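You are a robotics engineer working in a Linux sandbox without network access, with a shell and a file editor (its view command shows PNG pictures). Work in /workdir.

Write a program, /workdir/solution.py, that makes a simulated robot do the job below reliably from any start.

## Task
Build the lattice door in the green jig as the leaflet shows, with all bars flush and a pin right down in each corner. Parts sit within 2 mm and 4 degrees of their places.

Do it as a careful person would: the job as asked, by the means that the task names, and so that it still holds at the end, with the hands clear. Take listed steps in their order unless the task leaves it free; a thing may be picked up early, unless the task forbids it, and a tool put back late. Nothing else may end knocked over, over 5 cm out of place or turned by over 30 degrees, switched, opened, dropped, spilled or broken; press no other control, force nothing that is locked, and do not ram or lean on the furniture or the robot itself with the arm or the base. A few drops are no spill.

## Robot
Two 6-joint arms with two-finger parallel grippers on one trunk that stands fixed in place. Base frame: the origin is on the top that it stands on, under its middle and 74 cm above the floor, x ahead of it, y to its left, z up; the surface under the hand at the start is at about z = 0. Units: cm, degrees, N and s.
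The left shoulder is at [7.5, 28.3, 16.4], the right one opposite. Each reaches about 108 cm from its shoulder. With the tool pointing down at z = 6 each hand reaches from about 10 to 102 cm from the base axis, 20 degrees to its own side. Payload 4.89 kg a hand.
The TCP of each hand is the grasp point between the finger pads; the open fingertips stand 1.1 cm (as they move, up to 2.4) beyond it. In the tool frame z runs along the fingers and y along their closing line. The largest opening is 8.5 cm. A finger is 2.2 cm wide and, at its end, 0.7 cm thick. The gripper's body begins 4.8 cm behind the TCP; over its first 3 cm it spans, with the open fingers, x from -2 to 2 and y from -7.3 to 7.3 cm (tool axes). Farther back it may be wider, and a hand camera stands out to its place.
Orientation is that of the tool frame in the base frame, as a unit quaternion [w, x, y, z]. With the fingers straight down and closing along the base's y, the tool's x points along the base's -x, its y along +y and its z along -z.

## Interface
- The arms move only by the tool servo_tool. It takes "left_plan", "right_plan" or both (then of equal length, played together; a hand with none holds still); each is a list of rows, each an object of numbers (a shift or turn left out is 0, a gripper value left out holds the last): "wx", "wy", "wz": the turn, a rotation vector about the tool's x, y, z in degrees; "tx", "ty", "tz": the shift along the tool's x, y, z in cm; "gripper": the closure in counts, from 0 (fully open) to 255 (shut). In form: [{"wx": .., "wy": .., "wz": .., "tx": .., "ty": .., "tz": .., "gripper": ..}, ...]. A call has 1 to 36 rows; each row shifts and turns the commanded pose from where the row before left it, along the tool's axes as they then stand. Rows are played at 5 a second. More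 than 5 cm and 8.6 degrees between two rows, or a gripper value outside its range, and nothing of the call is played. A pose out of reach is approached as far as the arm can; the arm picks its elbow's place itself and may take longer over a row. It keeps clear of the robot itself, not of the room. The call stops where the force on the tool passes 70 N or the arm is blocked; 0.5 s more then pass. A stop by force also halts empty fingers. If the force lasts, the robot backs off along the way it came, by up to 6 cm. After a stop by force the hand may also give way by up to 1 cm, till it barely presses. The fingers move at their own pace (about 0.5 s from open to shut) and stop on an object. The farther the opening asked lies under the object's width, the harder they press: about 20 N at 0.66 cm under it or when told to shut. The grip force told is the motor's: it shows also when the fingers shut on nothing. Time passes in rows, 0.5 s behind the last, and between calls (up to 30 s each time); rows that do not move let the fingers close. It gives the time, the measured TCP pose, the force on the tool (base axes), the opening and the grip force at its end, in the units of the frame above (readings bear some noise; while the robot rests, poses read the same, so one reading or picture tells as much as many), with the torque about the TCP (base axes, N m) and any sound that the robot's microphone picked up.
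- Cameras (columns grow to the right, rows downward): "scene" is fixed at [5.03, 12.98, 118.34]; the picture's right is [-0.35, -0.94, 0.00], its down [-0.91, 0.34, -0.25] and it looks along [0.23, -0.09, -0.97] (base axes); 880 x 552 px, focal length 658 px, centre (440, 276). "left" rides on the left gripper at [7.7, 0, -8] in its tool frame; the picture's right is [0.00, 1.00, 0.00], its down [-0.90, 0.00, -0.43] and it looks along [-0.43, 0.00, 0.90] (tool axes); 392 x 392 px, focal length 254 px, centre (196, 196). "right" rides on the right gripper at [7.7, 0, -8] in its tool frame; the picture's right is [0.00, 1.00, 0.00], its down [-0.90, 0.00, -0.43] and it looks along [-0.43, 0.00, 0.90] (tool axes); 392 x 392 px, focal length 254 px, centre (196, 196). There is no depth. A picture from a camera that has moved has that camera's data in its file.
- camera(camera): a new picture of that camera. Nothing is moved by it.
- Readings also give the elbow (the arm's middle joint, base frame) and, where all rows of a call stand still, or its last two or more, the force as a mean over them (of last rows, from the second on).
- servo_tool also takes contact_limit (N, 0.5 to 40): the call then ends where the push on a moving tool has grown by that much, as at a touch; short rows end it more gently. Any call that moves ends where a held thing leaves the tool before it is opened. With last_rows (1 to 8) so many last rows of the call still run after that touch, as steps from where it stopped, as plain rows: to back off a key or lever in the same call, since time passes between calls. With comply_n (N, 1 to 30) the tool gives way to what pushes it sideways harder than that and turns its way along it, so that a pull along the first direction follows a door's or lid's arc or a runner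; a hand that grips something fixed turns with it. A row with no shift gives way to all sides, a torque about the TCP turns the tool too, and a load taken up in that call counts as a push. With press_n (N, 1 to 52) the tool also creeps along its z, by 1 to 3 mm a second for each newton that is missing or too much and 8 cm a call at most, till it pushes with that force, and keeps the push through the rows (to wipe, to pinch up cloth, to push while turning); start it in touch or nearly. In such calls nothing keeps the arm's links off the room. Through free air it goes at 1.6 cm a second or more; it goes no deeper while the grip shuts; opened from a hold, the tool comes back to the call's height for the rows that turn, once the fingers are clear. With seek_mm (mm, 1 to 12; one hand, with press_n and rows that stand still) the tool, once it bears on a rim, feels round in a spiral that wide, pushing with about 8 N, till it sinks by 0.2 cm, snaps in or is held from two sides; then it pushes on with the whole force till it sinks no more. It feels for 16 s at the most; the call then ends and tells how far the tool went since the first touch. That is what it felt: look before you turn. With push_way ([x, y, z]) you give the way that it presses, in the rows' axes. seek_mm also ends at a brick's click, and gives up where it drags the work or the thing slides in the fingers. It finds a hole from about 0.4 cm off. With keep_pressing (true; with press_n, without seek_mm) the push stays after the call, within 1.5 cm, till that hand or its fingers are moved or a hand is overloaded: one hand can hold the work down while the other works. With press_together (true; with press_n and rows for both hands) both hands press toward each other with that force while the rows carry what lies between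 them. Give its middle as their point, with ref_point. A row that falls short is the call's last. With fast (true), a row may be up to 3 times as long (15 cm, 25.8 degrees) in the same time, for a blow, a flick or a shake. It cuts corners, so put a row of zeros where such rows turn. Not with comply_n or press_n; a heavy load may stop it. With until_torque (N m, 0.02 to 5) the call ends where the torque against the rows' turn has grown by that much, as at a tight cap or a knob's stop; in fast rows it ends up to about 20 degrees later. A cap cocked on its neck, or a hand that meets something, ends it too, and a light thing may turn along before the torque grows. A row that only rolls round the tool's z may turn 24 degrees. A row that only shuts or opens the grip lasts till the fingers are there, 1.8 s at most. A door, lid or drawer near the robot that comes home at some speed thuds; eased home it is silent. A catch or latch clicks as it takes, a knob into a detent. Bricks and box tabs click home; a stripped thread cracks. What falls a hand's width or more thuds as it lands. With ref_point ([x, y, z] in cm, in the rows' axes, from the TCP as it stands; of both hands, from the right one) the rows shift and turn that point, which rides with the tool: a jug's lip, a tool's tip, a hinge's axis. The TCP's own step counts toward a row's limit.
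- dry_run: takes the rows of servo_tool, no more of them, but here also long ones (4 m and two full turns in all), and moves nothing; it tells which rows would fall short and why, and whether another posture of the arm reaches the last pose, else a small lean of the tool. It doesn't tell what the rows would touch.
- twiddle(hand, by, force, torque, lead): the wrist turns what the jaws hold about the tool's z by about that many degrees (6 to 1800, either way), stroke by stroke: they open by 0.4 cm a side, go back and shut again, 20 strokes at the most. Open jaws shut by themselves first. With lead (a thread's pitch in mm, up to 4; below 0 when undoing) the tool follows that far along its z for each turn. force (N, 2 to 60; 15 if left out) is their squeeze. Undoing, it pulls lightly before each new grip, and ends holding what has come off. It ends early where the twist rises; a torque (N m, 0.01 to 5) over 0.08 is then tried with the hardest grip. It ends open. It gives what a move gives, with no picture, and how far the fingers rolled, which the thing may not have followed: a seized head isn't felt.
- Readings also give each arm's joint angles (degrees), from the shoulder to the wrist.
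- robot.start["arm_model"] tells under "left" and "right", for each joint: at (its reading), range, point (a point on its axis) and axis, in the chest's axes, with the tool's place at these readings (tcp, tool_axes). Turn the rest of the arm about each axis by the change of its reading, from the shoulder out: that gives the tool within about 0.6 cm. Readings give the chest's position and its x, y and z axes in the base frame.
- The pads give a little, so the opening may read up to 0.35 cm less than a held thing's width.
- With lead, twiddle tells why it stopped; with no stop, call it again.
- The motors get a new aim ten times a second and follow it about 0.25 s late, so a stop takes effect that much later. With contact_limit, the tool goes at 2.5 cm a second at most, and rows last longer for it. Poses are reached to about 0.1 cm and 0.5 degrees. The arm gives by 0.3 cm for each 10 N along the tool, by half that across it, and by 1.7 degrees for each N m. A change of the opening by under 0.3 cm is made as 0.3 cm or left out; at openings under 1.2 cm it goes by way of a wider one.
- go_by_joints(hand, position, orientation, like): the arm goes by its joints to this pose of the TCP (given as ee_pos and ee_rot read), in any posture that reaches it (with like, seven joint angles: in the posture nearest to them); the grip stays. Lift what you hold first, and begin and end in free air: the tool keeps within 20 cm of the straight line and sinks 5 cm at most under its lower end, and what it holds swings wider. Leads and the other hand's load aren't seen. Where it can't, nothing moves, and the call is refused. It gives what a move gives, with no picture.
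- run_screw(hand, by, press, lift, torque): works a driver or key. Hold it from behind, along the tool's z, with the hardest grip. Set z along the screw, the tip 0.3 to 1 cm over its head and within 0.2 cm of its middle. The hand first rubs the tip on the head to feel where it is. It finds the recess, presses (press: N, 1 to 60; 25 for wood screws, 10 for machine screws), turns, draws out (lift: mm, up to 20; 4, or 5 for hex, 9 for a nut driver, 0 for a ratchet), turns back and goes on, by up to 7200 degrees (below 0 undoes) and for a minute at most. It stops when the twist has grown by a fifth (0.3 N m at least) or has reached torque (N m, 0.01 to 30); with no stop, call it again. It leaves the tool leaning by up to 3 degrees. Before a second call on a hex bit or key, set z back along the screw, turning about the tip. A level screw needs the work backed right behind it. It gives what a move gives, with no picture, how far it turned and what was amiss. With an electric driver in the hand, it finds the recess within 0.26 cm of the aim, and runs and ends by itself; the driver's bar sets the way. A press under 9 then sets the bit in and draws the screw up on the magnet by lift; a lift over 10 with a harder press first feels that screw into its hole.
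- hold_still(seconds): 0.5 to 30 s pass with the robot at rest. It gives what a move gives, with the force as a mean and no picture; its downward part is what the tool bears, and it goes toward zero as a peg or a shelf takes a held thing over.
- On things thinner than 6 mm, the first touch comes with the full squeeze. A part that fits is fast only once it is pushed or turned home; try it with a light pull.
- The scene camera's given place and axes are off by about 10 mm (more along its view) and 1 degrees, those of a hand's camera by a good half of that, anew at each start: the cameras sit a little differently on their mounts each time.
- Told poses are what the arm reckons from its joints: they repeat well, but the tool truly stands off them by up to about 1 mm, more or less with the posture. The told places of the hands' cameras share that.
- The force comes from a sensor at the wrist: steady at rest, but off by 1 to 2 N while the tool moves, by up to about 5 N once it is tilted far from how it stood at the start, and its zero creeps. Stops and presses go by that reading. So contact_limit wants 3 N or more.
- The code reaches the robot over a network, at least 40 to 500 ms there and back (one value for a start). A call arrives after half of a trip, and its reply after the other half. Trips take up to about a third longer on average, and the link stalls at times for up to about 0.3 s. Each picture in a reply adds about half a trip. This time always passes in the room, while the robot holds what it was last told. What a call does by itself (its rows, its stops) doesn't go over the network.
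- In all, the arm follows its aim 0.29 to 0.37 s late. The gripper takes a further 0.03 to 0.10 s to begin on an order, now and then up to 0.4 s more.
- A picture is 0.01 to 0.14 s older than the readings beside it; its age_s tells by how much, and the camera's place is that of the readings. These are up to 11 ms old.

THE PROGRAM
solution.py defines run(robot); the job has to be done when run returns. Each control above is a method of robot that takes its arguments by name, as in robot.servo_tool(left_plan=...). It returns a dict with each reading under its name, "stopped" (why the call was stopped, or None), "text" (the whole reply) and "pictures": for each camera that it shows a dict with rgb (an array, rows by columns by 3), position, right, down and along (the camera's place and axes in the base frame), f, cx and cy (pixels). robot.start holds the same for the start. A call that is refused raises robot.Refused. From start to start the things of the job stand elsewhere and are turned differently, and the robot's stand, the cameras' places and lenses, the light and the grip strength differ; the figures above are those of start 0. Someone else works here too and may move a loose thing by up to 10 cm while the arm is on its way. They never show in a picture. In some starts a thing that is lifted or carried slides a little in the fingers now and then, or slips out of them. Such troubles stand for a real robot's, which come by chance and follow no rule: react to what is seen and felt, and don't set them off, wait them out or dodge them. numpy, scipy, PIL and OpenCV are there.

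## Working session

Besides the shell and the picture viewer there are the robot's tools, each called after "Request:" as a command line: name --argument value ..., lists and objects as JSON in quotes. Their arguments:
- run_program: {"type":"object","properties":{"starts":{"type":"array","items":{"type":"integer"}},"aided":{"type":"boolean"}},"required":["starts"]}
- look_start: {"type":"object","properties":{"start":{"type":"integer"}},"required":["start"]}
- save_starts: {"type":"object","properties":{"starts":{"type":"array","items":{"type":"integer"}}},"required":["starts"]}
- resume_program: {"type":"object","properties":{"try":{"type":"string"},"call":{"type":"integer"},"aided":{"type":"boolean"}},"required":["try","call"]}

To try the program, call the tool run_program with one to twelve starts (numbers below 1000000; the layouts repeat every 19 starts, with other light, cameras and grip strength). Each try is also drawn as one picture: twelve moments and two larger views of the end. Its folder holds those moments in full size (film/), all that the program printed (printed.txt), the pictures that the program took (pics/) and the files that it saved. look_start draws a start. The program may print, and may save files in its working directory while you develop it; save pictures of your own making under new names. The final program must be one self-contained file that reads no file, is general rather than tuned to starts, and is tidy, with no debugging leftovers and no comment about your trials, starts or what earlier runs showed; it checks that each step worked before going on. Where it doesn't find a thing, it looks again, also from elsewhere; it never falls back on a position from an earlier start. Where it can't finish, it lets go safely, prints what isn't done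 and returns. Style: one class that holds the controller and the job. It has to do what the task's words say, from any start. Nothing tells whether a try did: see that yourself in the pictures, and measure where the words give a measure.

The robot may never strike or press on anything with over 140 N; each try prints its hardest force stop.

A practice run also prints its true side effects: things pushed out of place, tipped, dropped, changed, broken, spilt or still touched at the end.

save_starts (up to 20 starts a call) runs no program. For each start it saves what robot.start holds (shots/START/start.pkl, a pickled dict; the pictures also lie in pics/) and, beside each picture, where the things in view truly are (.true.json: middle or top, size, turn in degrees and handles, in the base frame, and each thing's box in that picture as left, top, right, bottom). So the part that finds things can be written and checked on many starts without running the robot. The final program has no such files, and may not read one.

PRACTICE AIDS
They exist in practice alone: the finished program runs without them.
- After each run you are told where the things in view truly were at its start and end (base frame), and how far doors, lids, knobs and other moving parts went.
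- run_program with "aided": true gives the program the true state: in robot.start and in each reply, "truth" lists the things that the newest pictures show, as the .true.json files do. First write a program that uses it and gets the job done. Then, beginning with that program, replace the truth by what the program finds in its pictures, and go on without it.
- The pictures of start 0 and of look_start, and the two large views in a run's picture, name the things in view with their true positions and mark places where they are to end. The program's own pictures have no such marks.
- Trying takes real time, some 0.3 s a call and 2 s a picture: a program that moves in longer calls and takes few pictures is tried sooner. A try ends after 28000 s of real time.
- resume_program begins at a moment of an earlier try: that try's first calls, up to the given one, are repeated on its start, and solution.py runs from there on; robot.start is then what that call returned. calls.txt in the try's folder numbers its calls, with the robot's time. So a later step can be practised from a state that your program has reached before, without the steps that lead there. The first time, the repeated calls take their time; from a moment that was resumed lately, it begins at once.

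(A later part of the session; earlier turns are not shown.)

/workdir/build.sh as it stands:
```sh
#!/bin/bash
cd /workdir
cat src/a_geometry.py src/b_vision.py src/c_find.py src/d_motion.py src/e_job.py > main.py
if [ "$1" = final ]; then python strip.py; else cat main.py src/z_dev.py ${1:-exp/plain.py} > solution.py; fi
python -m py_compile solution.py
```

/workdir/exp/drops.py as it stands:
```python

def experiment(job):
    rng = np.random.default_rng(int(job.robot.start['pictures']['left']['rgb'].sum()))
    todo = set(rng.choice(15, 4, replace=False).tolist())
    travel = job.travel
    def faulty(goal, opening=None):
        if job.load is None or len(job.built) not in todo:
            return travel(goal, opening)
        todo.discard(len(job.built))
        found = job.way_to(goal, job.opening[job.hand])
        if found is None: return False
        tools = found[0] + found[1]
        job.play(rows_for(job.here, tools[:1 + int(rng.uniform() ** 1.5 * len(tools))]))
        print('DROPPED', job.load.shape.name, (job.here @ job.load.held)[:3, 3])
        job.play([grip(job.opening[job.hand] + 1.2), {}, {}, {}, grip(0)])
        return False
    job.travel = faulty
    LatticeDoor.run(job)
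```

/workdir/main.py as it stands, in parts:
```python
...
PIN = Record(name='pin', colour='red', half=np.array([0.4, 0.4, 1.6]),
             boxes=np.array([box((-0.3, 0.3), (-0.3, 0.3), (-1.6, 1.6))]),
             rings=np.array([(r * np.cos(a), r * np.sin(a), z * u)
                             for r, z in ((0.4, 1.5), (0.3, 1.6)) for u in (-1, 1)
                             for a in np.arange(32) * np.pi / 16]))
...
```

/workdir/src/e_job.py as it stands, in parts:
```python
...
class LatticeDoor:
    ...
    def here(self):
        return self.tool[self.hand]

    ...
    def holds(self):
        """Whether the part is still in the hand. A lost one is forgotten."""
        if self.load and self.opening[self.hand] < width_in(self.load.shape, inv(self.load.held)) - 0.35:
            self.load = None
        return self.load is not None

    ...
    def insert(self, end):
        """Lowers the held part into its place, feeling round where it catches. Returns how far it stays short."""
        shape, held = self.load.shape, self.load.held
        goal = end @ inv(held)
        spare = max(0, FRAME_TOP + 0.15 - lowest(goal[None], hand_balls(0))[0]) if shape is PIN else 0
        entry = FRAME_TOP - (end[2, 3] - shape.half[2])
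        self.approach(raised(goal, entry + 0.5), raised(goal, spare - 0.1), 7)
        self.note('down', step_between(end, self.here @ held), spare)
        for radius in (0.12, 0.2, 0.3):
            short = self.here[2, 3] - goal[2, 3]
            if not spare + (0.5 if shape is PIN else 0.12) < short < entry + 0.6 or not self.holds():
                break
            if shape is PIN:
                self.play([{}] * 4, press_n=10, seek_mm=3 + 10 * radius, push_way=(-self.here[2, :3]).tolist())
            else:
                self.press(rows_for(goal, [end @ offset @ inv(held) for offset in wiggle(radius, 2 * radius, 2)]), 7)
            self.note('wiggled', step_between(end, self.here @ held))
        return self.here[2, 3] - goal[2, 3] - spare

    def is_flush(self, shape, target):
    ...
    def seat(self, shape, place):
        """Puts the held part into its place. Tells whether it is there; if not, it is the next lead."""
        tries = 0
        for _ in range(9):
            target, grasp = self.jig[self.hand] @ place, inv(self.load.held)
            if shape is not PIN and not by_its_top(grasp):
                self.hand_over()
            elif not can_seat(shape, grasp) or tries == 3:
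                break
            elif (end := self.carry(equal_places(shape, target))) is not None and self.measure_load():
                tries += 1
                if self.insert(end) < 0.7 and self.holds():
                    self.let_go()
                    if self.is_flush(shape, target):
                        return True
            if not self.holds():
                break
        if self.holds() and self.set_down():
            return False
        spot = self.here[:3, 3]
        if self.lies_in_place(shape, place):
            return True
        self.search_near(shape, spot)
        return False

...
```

```bash
cd /workdir && python - <<'E'
p='src/e_job.py'; s=open(p).read()
def rep(a,b):
    global s
    assert s.count(a)==1,(s.count(a),a); s=s.replace(a,b)
rep('"""Lowers the held part into its place, feeling round where it catches. Returns how far it stays short."""',
    '"""Lowers the held part into its place, feeling round where it catches. Tells whether it went in."""')
rep("        return self.here[2, 3] - goal[2, 3] - spare\n","        return self.holds() and self.here[2, 3] - goal[2, 3] < spare + (0.7 if shape is PIN else 0.45)\n")
rep("                if self.insert(end) < 0.7 and self.holds():\n","                if self.insert(end):\n")
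open(p,'w').write(s)
E
./build.sh exp/drops.py && echo ok
```

```text
ok
```

Request:
run_program --starts '[1012,1013,1014,1016,1017,1018,1019,1020,1021,1022,1023,1024]' --aided true

```text
start 1012: the program ran to its end; ended at 1104 s after 559 calls; force stops 0; side effects: none; picture: runs/031_start1012/film.png
truly, at the start (base frame, cm): long frame stile middle [28.4, 9.1, 0.9], turned 6.0 degrees; short frame rail middle [45.2, -37.2, 0.9], turned 180.0 degrees; long frame stile middle [40.7, 35.1, 0.9], turned -178.0 degrees; short frame rail middle [41.5, -42.6, 0.9], turned -4.0 degrees; long lattice bar middle [38.6, 16.5, 0.6], turned -3.0 degrees; long lattice bar middle [37.0, 21.6, 0.6], turned -4.0 degrees; long lattice bar middle [28.7, 26.3, 0.6], turned 1.0 degrees; short lattice bar middle [36.5, -48.3, 0.6], turned 4.0 degrees; short lattice bar middle [39.0, -52.5, 0.6], turned 0.0 degrees; short lattice bar middle [36.5, -64.1, 0.6], turned -56.0 degrees; short lattice bar middle [50.5, -14.3, 0.6], turned -94.0 degrees; corner pin middle [17.7, -31.5, 1.6], turned 176.0 degrees; corner pin middle [24.0, -44.2, 2.0], turned -90.0 degrees; corner pin middle [24.0, -47.8, 2.0], turned -90.0 degrees; leaflet middle [68.5, -10.8, 13.3], turned -83.0 degrees
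truly, at the end (base frame, cm): long frame stile middle [43.7, -15.0, 2.1], turned -90.0 degrees; short frame rail middle [35.0, -28.7, 2.1], turned 180.0 degrees; long frame stile middle [26.3, -15.0, 2.1], turned 90.0 degrees; short frame rail middle [35.0, -1.3, 2.1], turned 0.0 degrees; long lattice bar middle [33.2, -6.3, 3.6], turned -66.0 degrees; long lattice bar middle [35.0, -15.0, 2.4], turned -90.0 degrees; long lattice bar middle [38.8, -15.1, 2.4], turned -90.0 degrees; short lattice bar middle [36.5, -48.3, 0.6], turned 4.0 degrees; short lattice bar middle [39.0, -52.5, 0.6], turned 0.0 degrees; short lattice bar middle [36.5, -64.1, 0.6], turned -56.0 degrees; short lattice bar middle [50.5, -14.3, 0.6], turned -94.0 degrees; corner pin middle [26.3, -1.3, 2.8], turned 45.0 degrees; corner pin middle [43.7, -1.3, 2.8], turned -5.0 degrees; corner pin middle [43.8, -28.7, 2.8], turned 43.0 degrees
built 10 ['Stopped: no long bar could be found and seated. Not in place: long bar, short bar, short bar, short bar, short bar.', '  #559 r[21]  t=1104 p=[51.11, -33.03, 57.97] F=[0.2, -1.0, -0.9] T=[0.15, 0.03, 0.0] w=8.51/0.1  ', 'real 3695.5634655952454 calls 559']

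start 1013: the program ran to its end; ended at 981 s after 394 calls; force stops 0; side effects: none; picture: runs/031_start1013/film.png
truly, at the start (base frame, cm): long frame stile middle [32.4, 22.6, 0.9], turned -8.0 degrees; short frame rail middle [40.9, -25.1, 0.9], turned 21.0 degrees; long frame stile middle [28.5, 51.9, 0.9], turned -164.0 degrees; short frame rail middle [40.7, -50.1, 0.9], turned -151.0 degrees; long lattice bar middle [36.7, 33.5, 0.6], turned 5.0 degrees; long lattice bar middle [37.3, 38.5, 0.6], turned 1.0 degrees; long lattice bar middle [26.7, 42.4, 0.6], turned 176.0 degrees; short lattice bar middle [39.9, -33.9, 0.6], turned 3.0 degrees; short lattice bar middle [37.8, -37.9, 0.6], turned -5.0 degrees; short lattice bar middle [39.0, -41.8, 0.6], turned 0.0 degrees; short lattice bar middle [50.1, 4.0, 0.6], turned -93.0 degrees; corner pin middle [19.8, -5.8, 1.6], turned 103.0 degrees; corner pin middle [24.0, -29.2, 2.0], turned -90.0 degrees; corner pin middle [24.0, -32.8, 2.0], turned -90.0 degrees; corner pin middle [24.0, -36.4, 2.0], turned -90.0 degrees; setting block middle [69.0, 52.0, 1.5], turned -102.0 degrees
truly, at the end (base frame, cm): long frame stile middle [26.3, 0.0, 2.1], turned 90.0 degrees; short frame rail middle [35.0, 13.7, 2.1], turned 0.0 degrees; long frame stile middle [43.7, 0.0, 2.1], turned -90.0 degrees; short frame rail middle [35.0, -13.7, 2.1], turned -180.0 degrees; long lattice bar middle [35.0, 0.0, 2.4], turned -90.0 degrees; long lattice bar middle [38.8, 0.0, 2.4], turned -90.0 degrees; long lattice bar middle [31.2, 0.0, 2.4], turned 90.0 degrees; short lattice bar middle [35.0, 4.4, 2.4], turned 0.0 degrees; short lattice bar middle [35.0, -8.4, 2.4], turned 0.0 degrees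; short lattice bar middle [35.0, -4.4, 2.4], turned 0.0 degrees; short lattice bar middle [35.0, 8.4, 2.4], turned 180.0 degrees; corner pin middle [43.7, 13.7, 2.8], turned -32.0 degrees; corner pin middle [26.3, 13.7, 2.8], turned -30.0 degrees; corner pin middle [26.3, -13.7, 2.8], turned -42.0 degrees
built 15 ['  #394 r[15]  t=980 p=[51.14, -33.19, 57.8] F=[-0.6, -0.3, -0.1] T=[0.07, -0.06, -0.02] w=8.52/0.1  ', 'The door is built.', 'real 3782.123690366745 calls 394']

start 1014: the program ran to its end; ended at 1249 s after 557 calls; force stops 0; side effects: none; picture: runs/031_start1014/film.png
truly, at the start (base frame, cm): long frame stile middle [39.6, 37.8, 0.9], turned 3.0 degrees; short frame rail middle [5.4, -24.2, 0.9], turned 103.0 degrees; long frame stile middle [35.5, 43.7, 0.9], turned 4.0 degrees; short frame rail middle [35.5, -10.5, 0.9], turned -16.0 degrees; long lattice bar middle [32.0, 48.2, 0.6], turned 0.0 degrees; long lattice bar middle [24.4, 52.7, 0.6], turned 179.0 degrees; long lattice bar middle [27.6, 66.2, 0.6], turned -5.0 degrees; short lattice bar middle [40.4, -17.1, 0.6], turned -2.0 degrees; short lattice bar middle [32.4, -21.8, 0.6], turned 3.0 degrees; short lattice bar middle [44.0, -31.0, 0.6], turned 45.0 degrees; short lattice bar middle [44.5, 22.0, 0.6], turned -83.0 degrees; corner pin middle [28.3, -25.5, 1.6], turned -78.0 degrees; leaflet middle [58.7, 8.3, 13.3], turned -89.0 degrees; setting block middle [64.0, 67.0, 1.5], turned -102.0 degrees
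truly, at the end (base frame, cm): long frame stile middle [38.7, 15.0, 2.1], turned -90.0 degrees; short frame rail middle [30.0, 28.7, 2.1], turned 0.0 degrees; long frame stile middle [21.3, 15.0, 2.1], turned 90.0 degrees; short frame rail middle [30.0, 1.3, 2.1], turned 180.0 degrees; long lattice bar middle [30.0, 15.0, 2.4], turned -90.0 degrees; long lattice bar middle [33.8, 15.0, 2.4], turned 90.0 degrees; long lattice bar middle [26.2, 15.0, 2.4], turned -90.0 degrees; short lattice bar middle [30.0, 10.6, 2.4], turned 0.0 degrees; short lattice bar middle [30.2, 19.6, 3.6], turned 0.0 degrees; short lattice bar middle [30.0, 6.5, 2.4], turned 0.0 degrees; short lattice bar middle [30.0, 19.4, 2.4], turned 0.0 degrees
built 14 ['Stopped: no short bar could be found and seated. Not in place: short bar.', '  #557 l[21]  t=1249 p=[51.01, 33.25, 58.18] F=[0.5, -0.2, 0.6] T=[0.01, 0.04, -0.03] w=8.53/0.0  ', 'real 4829.601533651352 calls 557']

start 1016: the program ran to its end; ended at 947 s after 406 calls; force stops 0; side effects: none; picture: runs/031_start1016/film.png
truly, at the start (base frame, cm): long frame stile middle [36.1, 56.6, 0.9], turned 16.0 degrees; short frame rail middle [31.4, -17.3, 0.9], turned 5.0 degrees; long frame stile middle [34.2, 27.4, 0.9], turned -12.0 degrees; short frame rail middle [31.4, -24.0, 0.9], turned -3.0 degrees; long lattice bar middle [33.2, 38.1, 0.6], turned -13.0 degrees; long lattice bar middle [32.9, 44.2, 0.6], turned 180.0 degrees; long lattice bar middle [32.9, 47.7, 0.6], turned 0.0 degrees; short lattice bar middle [34.1, -29.1, 0.6], turned -3.0 degrees; short lattice bar middle [36.1, -36.2, 0.6], turned -2.0 degrees; short lattice bar middle [39.0, -47.8, 0.6], turned 101.0 degrees; short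 lattice bar middle [45.5, -1.9, 0.6], turned 98.0 degrees; corner pin middle [19.0, -20.6, 2.0], turned -90.0 degrees; corner pin middle [19.0, -24.2, 2.0], turned -90.0 degrees; corner pin middle [19.0, -27.8, 2.0], turned -90.0 degrees; corner pin middle [23.7, -35.6, 1.6], turned 77.0 degrees; leaflet middle [63.4, 14.9, 13.3], turned -88.0 degrees
truly, at the end (base frame, cm): long frame stile middle [21.3, 5.0, 2.1], turned 90.0 degrees; short frame rail middle [30.0, 18.7, 2.1], turned 0.0 degrees; long frame stile middle [38.7, 5.0, 2.1], turned -90.0 degrees; short frame rail middle [30.0, -8.7, 2.1], turned 180.0 degrees; long lattice bar middle [26.2, 5.0, 2.4], turned -90.0 degrees; long lattice bar middle [33.8, 5.0, 2.4], turned 90.0 degrees; long lattice bar middle [30.0, 5.0, 2.4], turned -90.0 degrees; short lattice bar middle [30.1, 13.4, 2.4], turned 0.0 degrees; short lattice bar middle [30.0, 9.4, 2.4], turned 0.0 degrees; short lattice bar middle [30.0, -3.4, 2.4], turned -180.0 degrees; short lattice bar middle [30.0, 0.6, 2.4], turned 180.0 degrees; corner pin middle [38.7, 18.7, 2.8], turned 135.0 degrees; corner pin middle [21.3, -8.7, 2.8], turned -65.0 degrees; corner pin middle [38.7, -8.7, 2.8], turned 124.0 degrees
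built 15 ['  #406 r[17]  t=947 p=[50.87, -33.27, 57.86] F=[-0.8, 0.5, 0.8] T=[-0.03, -0.13, -0.03] w=8.48/0.1  ', 'The door is built.', 'real 3692.663008213043 calls 406']

start 1017: the program ran to its end; ended at 807 s after 391 calls; force stops 0; side effects: none; picture: runs/031_start1017/film.png
truly, at the start (base frame, cm): long frame stile middle [20.1, 20.6, 0.9], turned -178.0 degrees; short frame rail middle [45.2, -22.1, 0.9], turned -6.0 degrees; long frame stile middle [43.3, 28.1, 0.9], turned -4.0 degrees; short frame rail middle [38.8, -28.5, 0.9], turned 5.0 degrees; long lattice bar middle [38.8, 33.1, 0.6], turned 1.0 degrees; long lattice bar middle [37.0, 37.5, 0.6], turned 0.0 degrees; long lattice bar middle [43.1, 45.6, 0.6], turned -21.0 degrees; short lattice bar middle [41.3, -33.5, 0.6], turned 0.0 degrees; short lattice bar middle [41.0, -37.7, 0.6], turned 4.0 degrees; short lattice bar middle [51.2, -41.8, 0.6], turned -6.0 degrees; short lattice bar middle [53.3, -2.2, 0.6], turned 75.0 degrees; corner pin middle [19.9, -8.9, 1.6], turned 43.0 degrees; corner pin middle [18.0, -26.5, 1.6], turned 179.0 degrees; corner pin middle [24.0, -32.8, 2.0], turned -90.0 degrees; corner pin middle [12.8, -29.9, 1.6], turned -173.0 degrees; leaflet middle [69.6, 0.3, 13.3], turned -86.0 degrees
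truly, at the end (base frame, cm): long frame stile middle [43.7, 0.0, 2.1], turned -90.0 degrees; short frame rail middle [35.0, -13.7, 2.1], turned -180.0 degrees; long frame stile middle [26.3, 0.0, 2.1], turned 90.0 degrees; short frame rail middle [35.0, 13.7, 2.1], turned 0.0 degrees; long lattice bar middle [31.2, 0.0, 2.4], turned -90.0 degrees; long lattice bar middle [35.0, 0.0, 2.4], turned -90.0 degrees; long lattice bar middle [38.8, 0.0, 2.4], turned -90.0 degrees; short lattice bar middle [35.0, -4.4, 2.4], turned 0.0 degrees; short lattice bar middle [35.1, 8.4, 2.4], turned 0.0 degrees; short lattice bar middle [35.0, 4.4, 2.4], turned 0.0 degrees; short lattice bar middle [35.0, -8.4, 2.4], turned 0.0 degrees; corner pin middle [43.7, 13.7, 2.8], turned 49.0 degrees; corner pin middle [26.3, -13.7, 2.8], turned -135.0 degrees; corner pin middle [26.3, 13.7, 2.8], turned -45.0 degrees; corner pin middle [43.7, -13.7, 2.8], turned -165.0 degrees
built 15 ['  #391 r[15]  t=807 p=[51.07, -33.17, 57.93] F=[0.2, 1.1, -0.2] T=[-0.17, 0.03, 0.0] w=8.48/0.0  ', 'The door is built.', 'real 3002.3211810588837 calls 391']

start 1018: the program ran to its end; ended at 752 s after 375 calls; force stops 0; side effects: none; picture: runs/031_start1018/film.png
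truly, at the start (base frame, cm): long frame stile middle [28.0, 30.1, 0.9], turned 0.0 degrees; short frame rail middle [7.8, -16.6, 0.9], turned -93.0 degrees; long frame stile middle [38.2, 36.1, 0.9], turned 6.0 degrees; short frame rail middle [44.0, -17.6, 0.9], turned 6.0 degrees; long lattice bar middle [32.7, 43.3, 0.6], turned 176.0 degrees; long lattice bar middle [45.4, 48.4, 0.6], turned 1.0 degrees; long lattice bar middle [35.4, 61.6, 0.6], turned 41.0 degrees; short lattice bar middle [44.3, -24.6, 0.6], turned 1.0 degrees; short lattice bar middle [47.2, -31.5, 0.6], turned -167.0 degrees; short lattice bar middle [40.0, -44.6, 0.6], turned -139.0 degrees; short lattice bar middle [49.4, 7.0, 0.6], turned -90.0 degrees; corner pin middle [19.9, -5.2, 1.6], turned -85.0 degrees; corner pin middle [24.0, -19.2, 2.0], turned -90.0 degrees; corner pin middle [24.0, -22.8, 2.0], turned -90.0 degrees; corner pin middle [24.0, -26.4, 2.0], turned -90.0 degrees; leaflet middle [63.5, 8.7, 13.3], turned -90.0 degrees
truly, at the end (base frame, cm): long frame stile middle [26.3, 10.0, 2.1], turned 90.0 degrees; short frame rail middle [35.0, -3.7, 2.1], turned -180.0 degrees; long frame stile middle [43.7, 10.0, 2.1], turned -90.0 degrees; short frame rail middle [35.0, 23.7, 2.1], turned 0.0 degrees; long lattice bar middle [31.2, 10.0, 2.4], turned 90.0 degrees; long lattice bar middle [38.8, 10.0, 2.4], turned -90.0 degrees; long lattice bar middle [35.0, 10.0, 2.4], turned -90.0 degrees; short lattice bar middle [35.0, 1.6, 2.4], turned 0.0 degrees; short lattice bar middle [35.1, 18.4, 2.4], turned 180.0 degrees; short lattice bar middle [35.0, 14.4, 2.4], turned 0.0 degrees; short lattice bar middle [35.0, 5.6, 2.4], turned 0.0 degrees; corner pin middle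 [43.7, -3.7, 2.8], turned -105.0 degrees
built 15 ['  #375 r[17]  t=752 p=[51.24, -33.23, 57.74] F=[-1.6, 0.3, -0.5] T=[-0.07, -0.24, 0.01] w=8.53/0.1  ', 'The door is built.', 'real 2754.4804780483246 calls 375']

start 1019: the program ran to its end; ended at 917 s after 396 calls; force stops 0; side effects: none; picture: runs/031_start1019/film.png
truly, at the start (base frame, cm): long frame stile middle [25.9, 31.3, 0.9], turned -11.0 degrees; short frame rail middle [6.7, -16.7, 0.9], turned -82.0 degrees; long frame stile middle [37.0, 38.0, 0.9], turned 0.0 degrees; short frame rail middle [56.4, -13.6, 0.9], turned 32.0 degrees; long lattice bar middle [41.7, 44.0, 0.6], turned -3.0 degrees; long lattice bar middle [37.0, 47.5, 0.6], turned 0.0 degrees; long lattice bar middle [40.1, 59.0, 0.6], turned 33.0 degrees; short lattice bar middle [36.2, -17.3, 0.6], turned 17.0 degrees; short lattice bar middle [35.9, -27.5, 0.6], turned -3.0 degrees; short lattice bar middle [55.1, -26.5, 0.6], turned -153.0 degrees; short lattice bar middle [50.5, 15.7, 0.6], turned 96.0 degrees; corner pin middle [16.9, -9.9, 1.6], turned -94.0 degrees; corner pin middle [24.0, -19.2, 2.0], turned -90.0 degrees; corner pin middle [24.0, -22.8, 2.0], turned -90.0 degrees; corner pin middle [13.1, -31.3, 1.6], turned -46.0 degrees; leaflet middle [64.9, 18.8, 13.3], turned -87.0 degrees
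truly, at the end (base frame, cm): long frame stile middle [43.7, 10.0, 2.1], turned -90.0 degrees; short frame rail middle [35.0, -3.7, 2.1], turned -180.0 degrees; long frame stile middle [26.3, 10.0, 2.1], turned 90.0 degrees; short frame rail middle [35.0, 23.7, 2.1], turned 0.0 degrees; long lattice bar middle [31.2, 10.0, 2.4], turned -90.0 degrees; long lattice bar middle [35.0, 10.0, 2.4], turned -90.0 degrees; long lattice bar middle [38.8, 10.0, 2.4], turned -90.0 degrees; short lattice bar middle [35.0, 1.6, 2.4], turned 0.0 degrees; short lattice bar middle [35.0, 18.4, 2.4], turned 0.0 degrees; short lattice bar middle [35.0, 14.4, 2.4], turned -180.0 degrees; short lattice bar middle [35.0, 5.6, 2.4], turned 180.0 degrees; corner pin middle [26.3, -3.7, 2.8], turned -84.0 degrees; corner pin middle [43.7, 23.7, 2.8], turned -64.0 degrees; corner pin middle [26.3, 23.7, 2.8], turned -45.0 degrees; corner pin middle [43.7, -3.7, 2.8], turned -15.0 degrees
built 15 ['  #396 r[17]  t=917 p=[51.12, -33.06, 57.88] F=[-0.1, 0.4, 0.5] T=[-0.06, 0.0, 0.0] w=8.51/0.1  ', 'The door is built.', 'real 3437.5261414051056 calls 396']

start 1020: the program ran to its end; ended at 1021 s after 479 calls; force stops 0; side effects: none; picture: runs/031_start1020/film.png
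truly, at the start (base frame, cm): long frame stile middle [30.4, 7.8, 0.9], turned 4.0 degrees; short frame rail middle [41.7, -36.6, 0.9], turned -1.0 degrees; long frame stile middle [41.0, 14.4, 0.9], turned 1.0 degrees; short frame rail middle [41.6, -43.2, 0.9], turned 6.0 degrees; long lattice bar middle [37.4, 31.2, 0.6], turned -167.0 degrees; short lattice bar middle [42.4, -48.6, 0.6], turned 1.0 degrees; short lattice bar middle [44.6, -52.5, 0.6], turned -5.0 degrees; short lattice bar middle [39.9, -65.5, 0.6], turned -96.0 degrees; short lattice bar middle [51.5, -5.4, 0.6], turned 100.0 degrees; leaflet middle [68.4, -28.2, 13.3], turned -84.0 degrees
truly, at the end (base frame, cm): long frame stile middle [43.7, -15.0, 2.1], turned -90.0 degrees; short frame rail middle [35.0, -1.3, 2.1], turned 0.0 degrees; long frame stile middle [26.3, -15.0, 2.1], turned 90.0 degrees; short frame rail middle [35.0, -28.7, 2.1], turned 180.0 degrees; long lattice bar middle [38.8, -15.0, 2.4], turned -90.0 degrees; long lattice bar middle [35.0, -15.0, 2.4], turned -90.0 degrees; long lattice bar middle [31.2, -15.0, 2.4], turned 90.0 degrees; short lattice bar middle [35.0, -6.6, 2.4], turned 0.0 degrees; short lattice bar middle [35.0, -23.4, 2.4], turned 0.0 degrees; short lattice bar middle [35.0, -19.4, 2.4], turned 0.0 degrees; short lattice bar middle [35.0, -10.6, 2.4], turned 0.0 degrees; corner pin middle [26.3, -28.7, 2.8], turned 125.0 degrees
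built 15 ['  #479 r[13]  t=1021 p=[50.83, -32.99, 58.05] F=[-1.1, 0.1, -0.4] T=[-0.01, -0.17, -0.02] w=8.53/0.2  ', 'The door is built.', 'real 3811.5303106307983 calls 479']

start 1021: the program ran to its end; ended at 993 s after 419 calls; force stops 0; side effects: none; picture: runs/031_start1021/film.png
truly, at the start (base frame, cm): long frame stile middle [35.3, 37.0, 0.9], turned -179.0 degrees; long frame stile middle [46.5, 11.0, 0.9], turned 4.0 degrees; short frame rail middle [38.5, -39.7, 0.9], turned 148.0 degrees; long lattice bar middle [32.6, 18.9, 0.6], turned -1.0 degrees; long lattice bar middle [30.1, 22.3, 0.6], turned 1.0 degrees; long lattice bar middle [43.3, 27.0, 0.6], turned -4.0 degrees; short lattice bar middle [45.1, -50.2, 0.6], turned -11.0 degrees; short lattice bar middle [34.7, -62.5, 0.6], turned -91.0 degrees; short lattice bar middle [41.8, -64.2, 0.6], turned -71.0 degrees; short lattice bar middle [52.2, -15.3, 0.6], turned -76.0 degrees; corner pin middle [17.6, -27.4, 1.6], turned 19.0 degrees; corner pin middle [24.0, -44.2, 2.0], turned -90.0 degrees; corner pin middle [24.0, -47.8, 2.0], turned -90.0 degrees; corner pin middle [17.3, -43.3, 1.6], turned -168.0 degrees; leaflet middle [69.2, -15.9, 13.3], turned -92.0 degrees
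truly, at the end (base frame, cm): long frame stile middle [43.7, -15.0, 2.1], turned -90.0 degrees; short frame rail middle [35.0, -1.3, 2.1], turned 0.0 degrees; long frame stile middle [26.3, -15.0, 2.1], turned 90.0 degrees; short frame rail middle [35.0, -28.7, 2.1], turned -180.0 degrees; long lattice bar middle [31.2, -15.0, 2.4], turned -90.0 degrees; long lattice bar middle [38.8, -15.0, 2.4], turned -90.0 degrees; long lattice bar middle [35.0, -15.0, 2.4], turned -90.0 degrees; short lattice bar middle [35.0, -6.6, 2.4], turned 0.0 degrees; short lattice bar middle [35.0, -23.4, 2.4], turned 0.0 degrees; short lattice bar middle [35.0, -10.6, 2.4], turned 0.0 degrees; short lattice bar middle [35.0, -19.4, 2.4], turned -180.0 degrees; corner pin middle [43.7, -28.7, 2.8], turned -33.0 degrees; corner pin middle [43.7, -1.3, 2.8], turned -46.0 degrees; corner pin middle [26.3, -1.3, 2.8], turned 15.0 degrees; corner pin middle [26.3, -28.7, 2.8], turned -113.0 degrees
built 15 ['  #419 r[13]  t=993 p=[50.9, -33.1, 58.05] F=[-0.3, -0.4, -1.1] T=[0.04, -0.06, -0.03] w=8.52/0.0  ', 'The door is built.', 'real 3937.337213754654 calls 419']

start 1022: the program ran to its end; ended at 731 s after 379 calls; force stops 0; side effects: none; picture: runs/031_start1022/film.png
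truly, at the start (base frame, cm): long frame stile middle [34.6, 21.8, 0.9], turned -5.0 degrees; short frame rail middle [45.6, -23.0, 0.9], turned -1.0 degrees; long frame stile middle [38.8, 29.5, 0.9], turned 1.0 degrees; short frame rail middle [39.2, -29.3, 0.9], turned 0.0 degrees; long lattice bar middle [37.0, 33.2, 0.6], turned 0.0 degrees; long lattice bar middle [39.8, 38.1, 0.6], turned -7.0 degrees; long lattice bar middle [35.0, 49.7, 0.6], turned -179.0 degrees; short lattice bar middle [40.5, -34.2, 0.6], turned -1.0 degrees; short lattice bar middle [36.9, -38.7, 0.6], turned 2.0 degrees; short lattice bar middle [34.0, -43.9, 0.6], turned -5.0 degrees; short lattice bar middle [52.1, 2.3, 0.6], turned -97.0 degrees; corner pin middle [24.0, -29.2, 2.0], turned -90.0 degrees; corner pin middle [24.0, -32.8, 2.0], turned -90.0 degrees; corner pin middle [24.0, -36.4, 2.0], turned -90.0 degrees; leaflet middle [66.8, 2.2, 13.3], turned -95.0 degrees
truly, at the end (base frame, cm): long frame stile middle [43.7, 0.0, 2.1], turned -90.0 degrees; short frame rail middle [35.0, -13.7, 2.1], turned 180.0 degrees; long frame stile middle [26.3, 0.0, 2.1], turned 90.0 degrees; short frame rail middle [35.0, 13.7, 2.1], turned 0.0 degrees; long lattice bar middle [38.8, 0.0, 2.4], turned -90.0 degrees; long lattice bar middle [31.2, 0.0, 2.4], turned -90.0 degrees; long lattice bar middle [35.0, 0.0, 2.4], turned 90.0 degrees; short lattice bar middle [35.0, -4.4, 2.4], turned 0.0 degrees; short lattice bar middle [35.0, -8.4, 2.4], turned 0.0 degrees; short lattice bar middle [35.0, 8.4, 2.4], turned 0.0 degrees; short lattice bar middle [35.0, 4.4, 2.4], turned -180.0 degrees; corner pin middle [43.7, -13.8, 2.8], turned -164.0 degrees; corner pin middle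 [26.3, -13.7, 2.8], turned -49.0 degrees; corner pin middle [26.3, 13.7, 2.8], turned -28.0 degrees; corner pin middle [43.7, 13.7, 2.8], turned -24.0 degrees
built 15 ['  #379 r[15]  t=731 p=[50.97, -32.93, 58.11] F=[-0.3, 0.2, 0.1] T=[-0.05, -0.05, -0.03] w=8.52/0.0  ', 'The door is built.', 'real 2630.184909105301 calls 379']

start 1023: the program ran to its end; ended at 1020 s after 490 calls; force stops 0; side effects: none; picture: runs/031_start1023/film.png
truly, at the start (base frame, cm): long frame stile middle [30.2, 22.8, 0.9], turned -3.0 degrees; short frame rail middle [55.1, -31.2, 0.9], turned -75.0 degrees; long frame stile middle [37.0, 28.0, 0.9], turned 0.0 degrees; short frame rail middle [36.5, -22.3, 0.9], turned -2.0 degrees; long lattice bar middle [42.1, 34.1, 0.6], turned 180.0 degrees; long lattice bar middle [37.0, 37.5, 0.6], turned 0.0 degrees; long lattice bar middle [33.5, 50.2, 0.6], turned -51.0 degrees; short lattice bar middle [36.8, -30.7, 0.6], turned 2.0 degrees; short lattice bar middle [41.4, -36.0, 0.6], turned -3.0 degrees; short lattice bar middle [45.1, -51.7, 0.6], turned -91.0 degrees; short lattice bar middle [53.0, 0.3, 0.6], turned 80.0 degrees; corner pin middle [21.3, -24.0, 1.3], turned 100.0 degrees; corner pin middle [24.0, -29.2, 2.0], turned -90.0 degrees; corner pin middle [24.0, -32.8, 2.0], turned -90.0 degrees; corner pin middle [16.2, -39.9, 1.6], turned 24.0 degrees; leaflet middle [70.6, 5.5, 13.3], turned -92.0 degrees
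truly, at the end (base frame, cm): long frame stile middle [43.7, 0.0, 2.1], turned -90.0 degrees; short frame rail middle [35.0, -13.7, 2.1], turned 180.0 degrees; long frame stile middle [26.3, 0.0, 2.1], turned 90.0 degrees; short frame rail middle [35.0, 13.7, 2.1], turned 0.0 degrees; long lattice bar middle [38.8, 0.0, 2.4], turned 90.0 degrees; long lattice bar middle [35.0, 0.0, 2.4], turned -90.0 degrees; long lattice bar middle [31.2, 0.0, 2.4], turned -90.0 degrees; short lattice bar middle [35.1, 4.4, 2.4], turned 0.0 degrees; short lattice bar middle [35.0, -8.4, 2.4], turned 0.0 degrees; short lattice bar middle [35.0, -4.4, 2.4], turned 0.0 degrees; short lattice bar middle [39.1, -2.1, 3.6], turned 29.0 degrees; corner pin middle [43.7, -13.7, 2.8], turned 112.0 degrees; corner pin middle [26.3, 13.7, 2.8], turned -35.0 degrees; corner pin middle [43.7, 13.7, 2.8], turned -54.0 degrees; corner pin middle [26.3, -13.7, 2.8], turned 103.0 degrees
built 14 ['Stopped: no short bar could be found and seated. Not in place: short bar.', '  #490 r[16]  t=1020 p=[51.1, -32.93, 58.15] F=[-0.2, -0.9, 0.5] T=[0.11, -0.03, 0.01] w=8.47/0.2  ', 'real 3699.619258403778 calls 490']

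start 1024: the program ran to its end; ended at 897 s after 439 calls; force stops 0; side effects: none; picture: runs/031_start1024/film.png
truly, at the start (base frame, cm): long frame stile middle [33.8, 22.8, 0.9], turned 1.0 degrees; short frame rail middle [46.5, -20.7, 0.9], turned -172.0 degrees; long frame stile middle [29.6, 28.9, 0.9], turned 0.0 degrees; short frame rail middle [36.6, -28.3, 0.9], turned 6.0 degrees; long lattice bar middle [39.1, 33.5, 0.6], turned 0.0 degrees; long lattice bar middle [38.9, 37.5, 0.6], turned 1.0 degrees; long lattice bar middle [40.8, 42.7, 0.6], turned -9.0 degrees; short lattice bar middle [38.8, -33.4, 0.6], turned 3.0 degrees; short lattice bar middle [41.7, -39.6, 0.6], turned 21.0 degrees; short lattice bar middle [33.9, -48.7, 0.6], turned 169.0 degrees; short lattice bar middle [50.3, 9.6, 0.6], turned -85.0 degrees; corner pin middle [33.1, -20.3, 1.6], turned 68.0 degrees; corner pin middle [24.0, -29.2, 2.0], turned -90.0 degrees; corner pin middle [24.0, -32.8, 2.0], turned -90.0 degrees; corner pin middle [18.0, -33.7, 1.6], turned -157.0 degrees; leaflet middle [67.7, 11.4, 13.3], turned -84.0 degrees
truly, at the end (base frame, cm): long frame stile middle [26.3, 0.0, 2.1], turned 90.0 degrees; short frame rail middle [35.0, -13.7, 2.1], turned 180.0 degrees; long frame stile middle [43.7, 0.0, 2.1], turned -90.0 degrees; short frame rail middle [35.0, 13.7, 2.1], turned 0.0 degrees; long lattice bar middle [31.2, 0.0, 2.4], turned -90.0 degrees; long lattice bar middle [38.8, 0.0, 2.4], turned -90.0 degrees; long lattice bar middle [35.0, 0.0, 2.4], turned -90.0 degrees; short lattice bar middle [35.0, 4.4, 2.4], turned 0.0 degrees; short lattice bar middle [35.1, -8.4, 2.4], turned 0.0 degrees; short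 lattice bar middle [35.0, -4.4, 2.4], turned -180.0 degrees; short lattice bar middle [35.0, 8.4, 2.4], turned 180.0 degrees; corner pin middle [43.7, -13.7, 2.8], turned 65.0 degrees; corner pin middle [26.3, 13.7, 2.8], turned -51.0 degrees; corner pin middle [43.7, 13.7, 2.8], turned -45.0 degrees; corner pin middle [26.3, -13.7, 2.8], turned -103.0 degrees
built 15 ['  #439 r[15]  t=897 p=[51.17, -33.07, 57.94] F=[-0.1, 0.0, -0.1] T=[0.02, 0.02, 0.01] w=8.52/0.0  ', 'The door is built.', 'real 3170.902492761612 calls 439']
```

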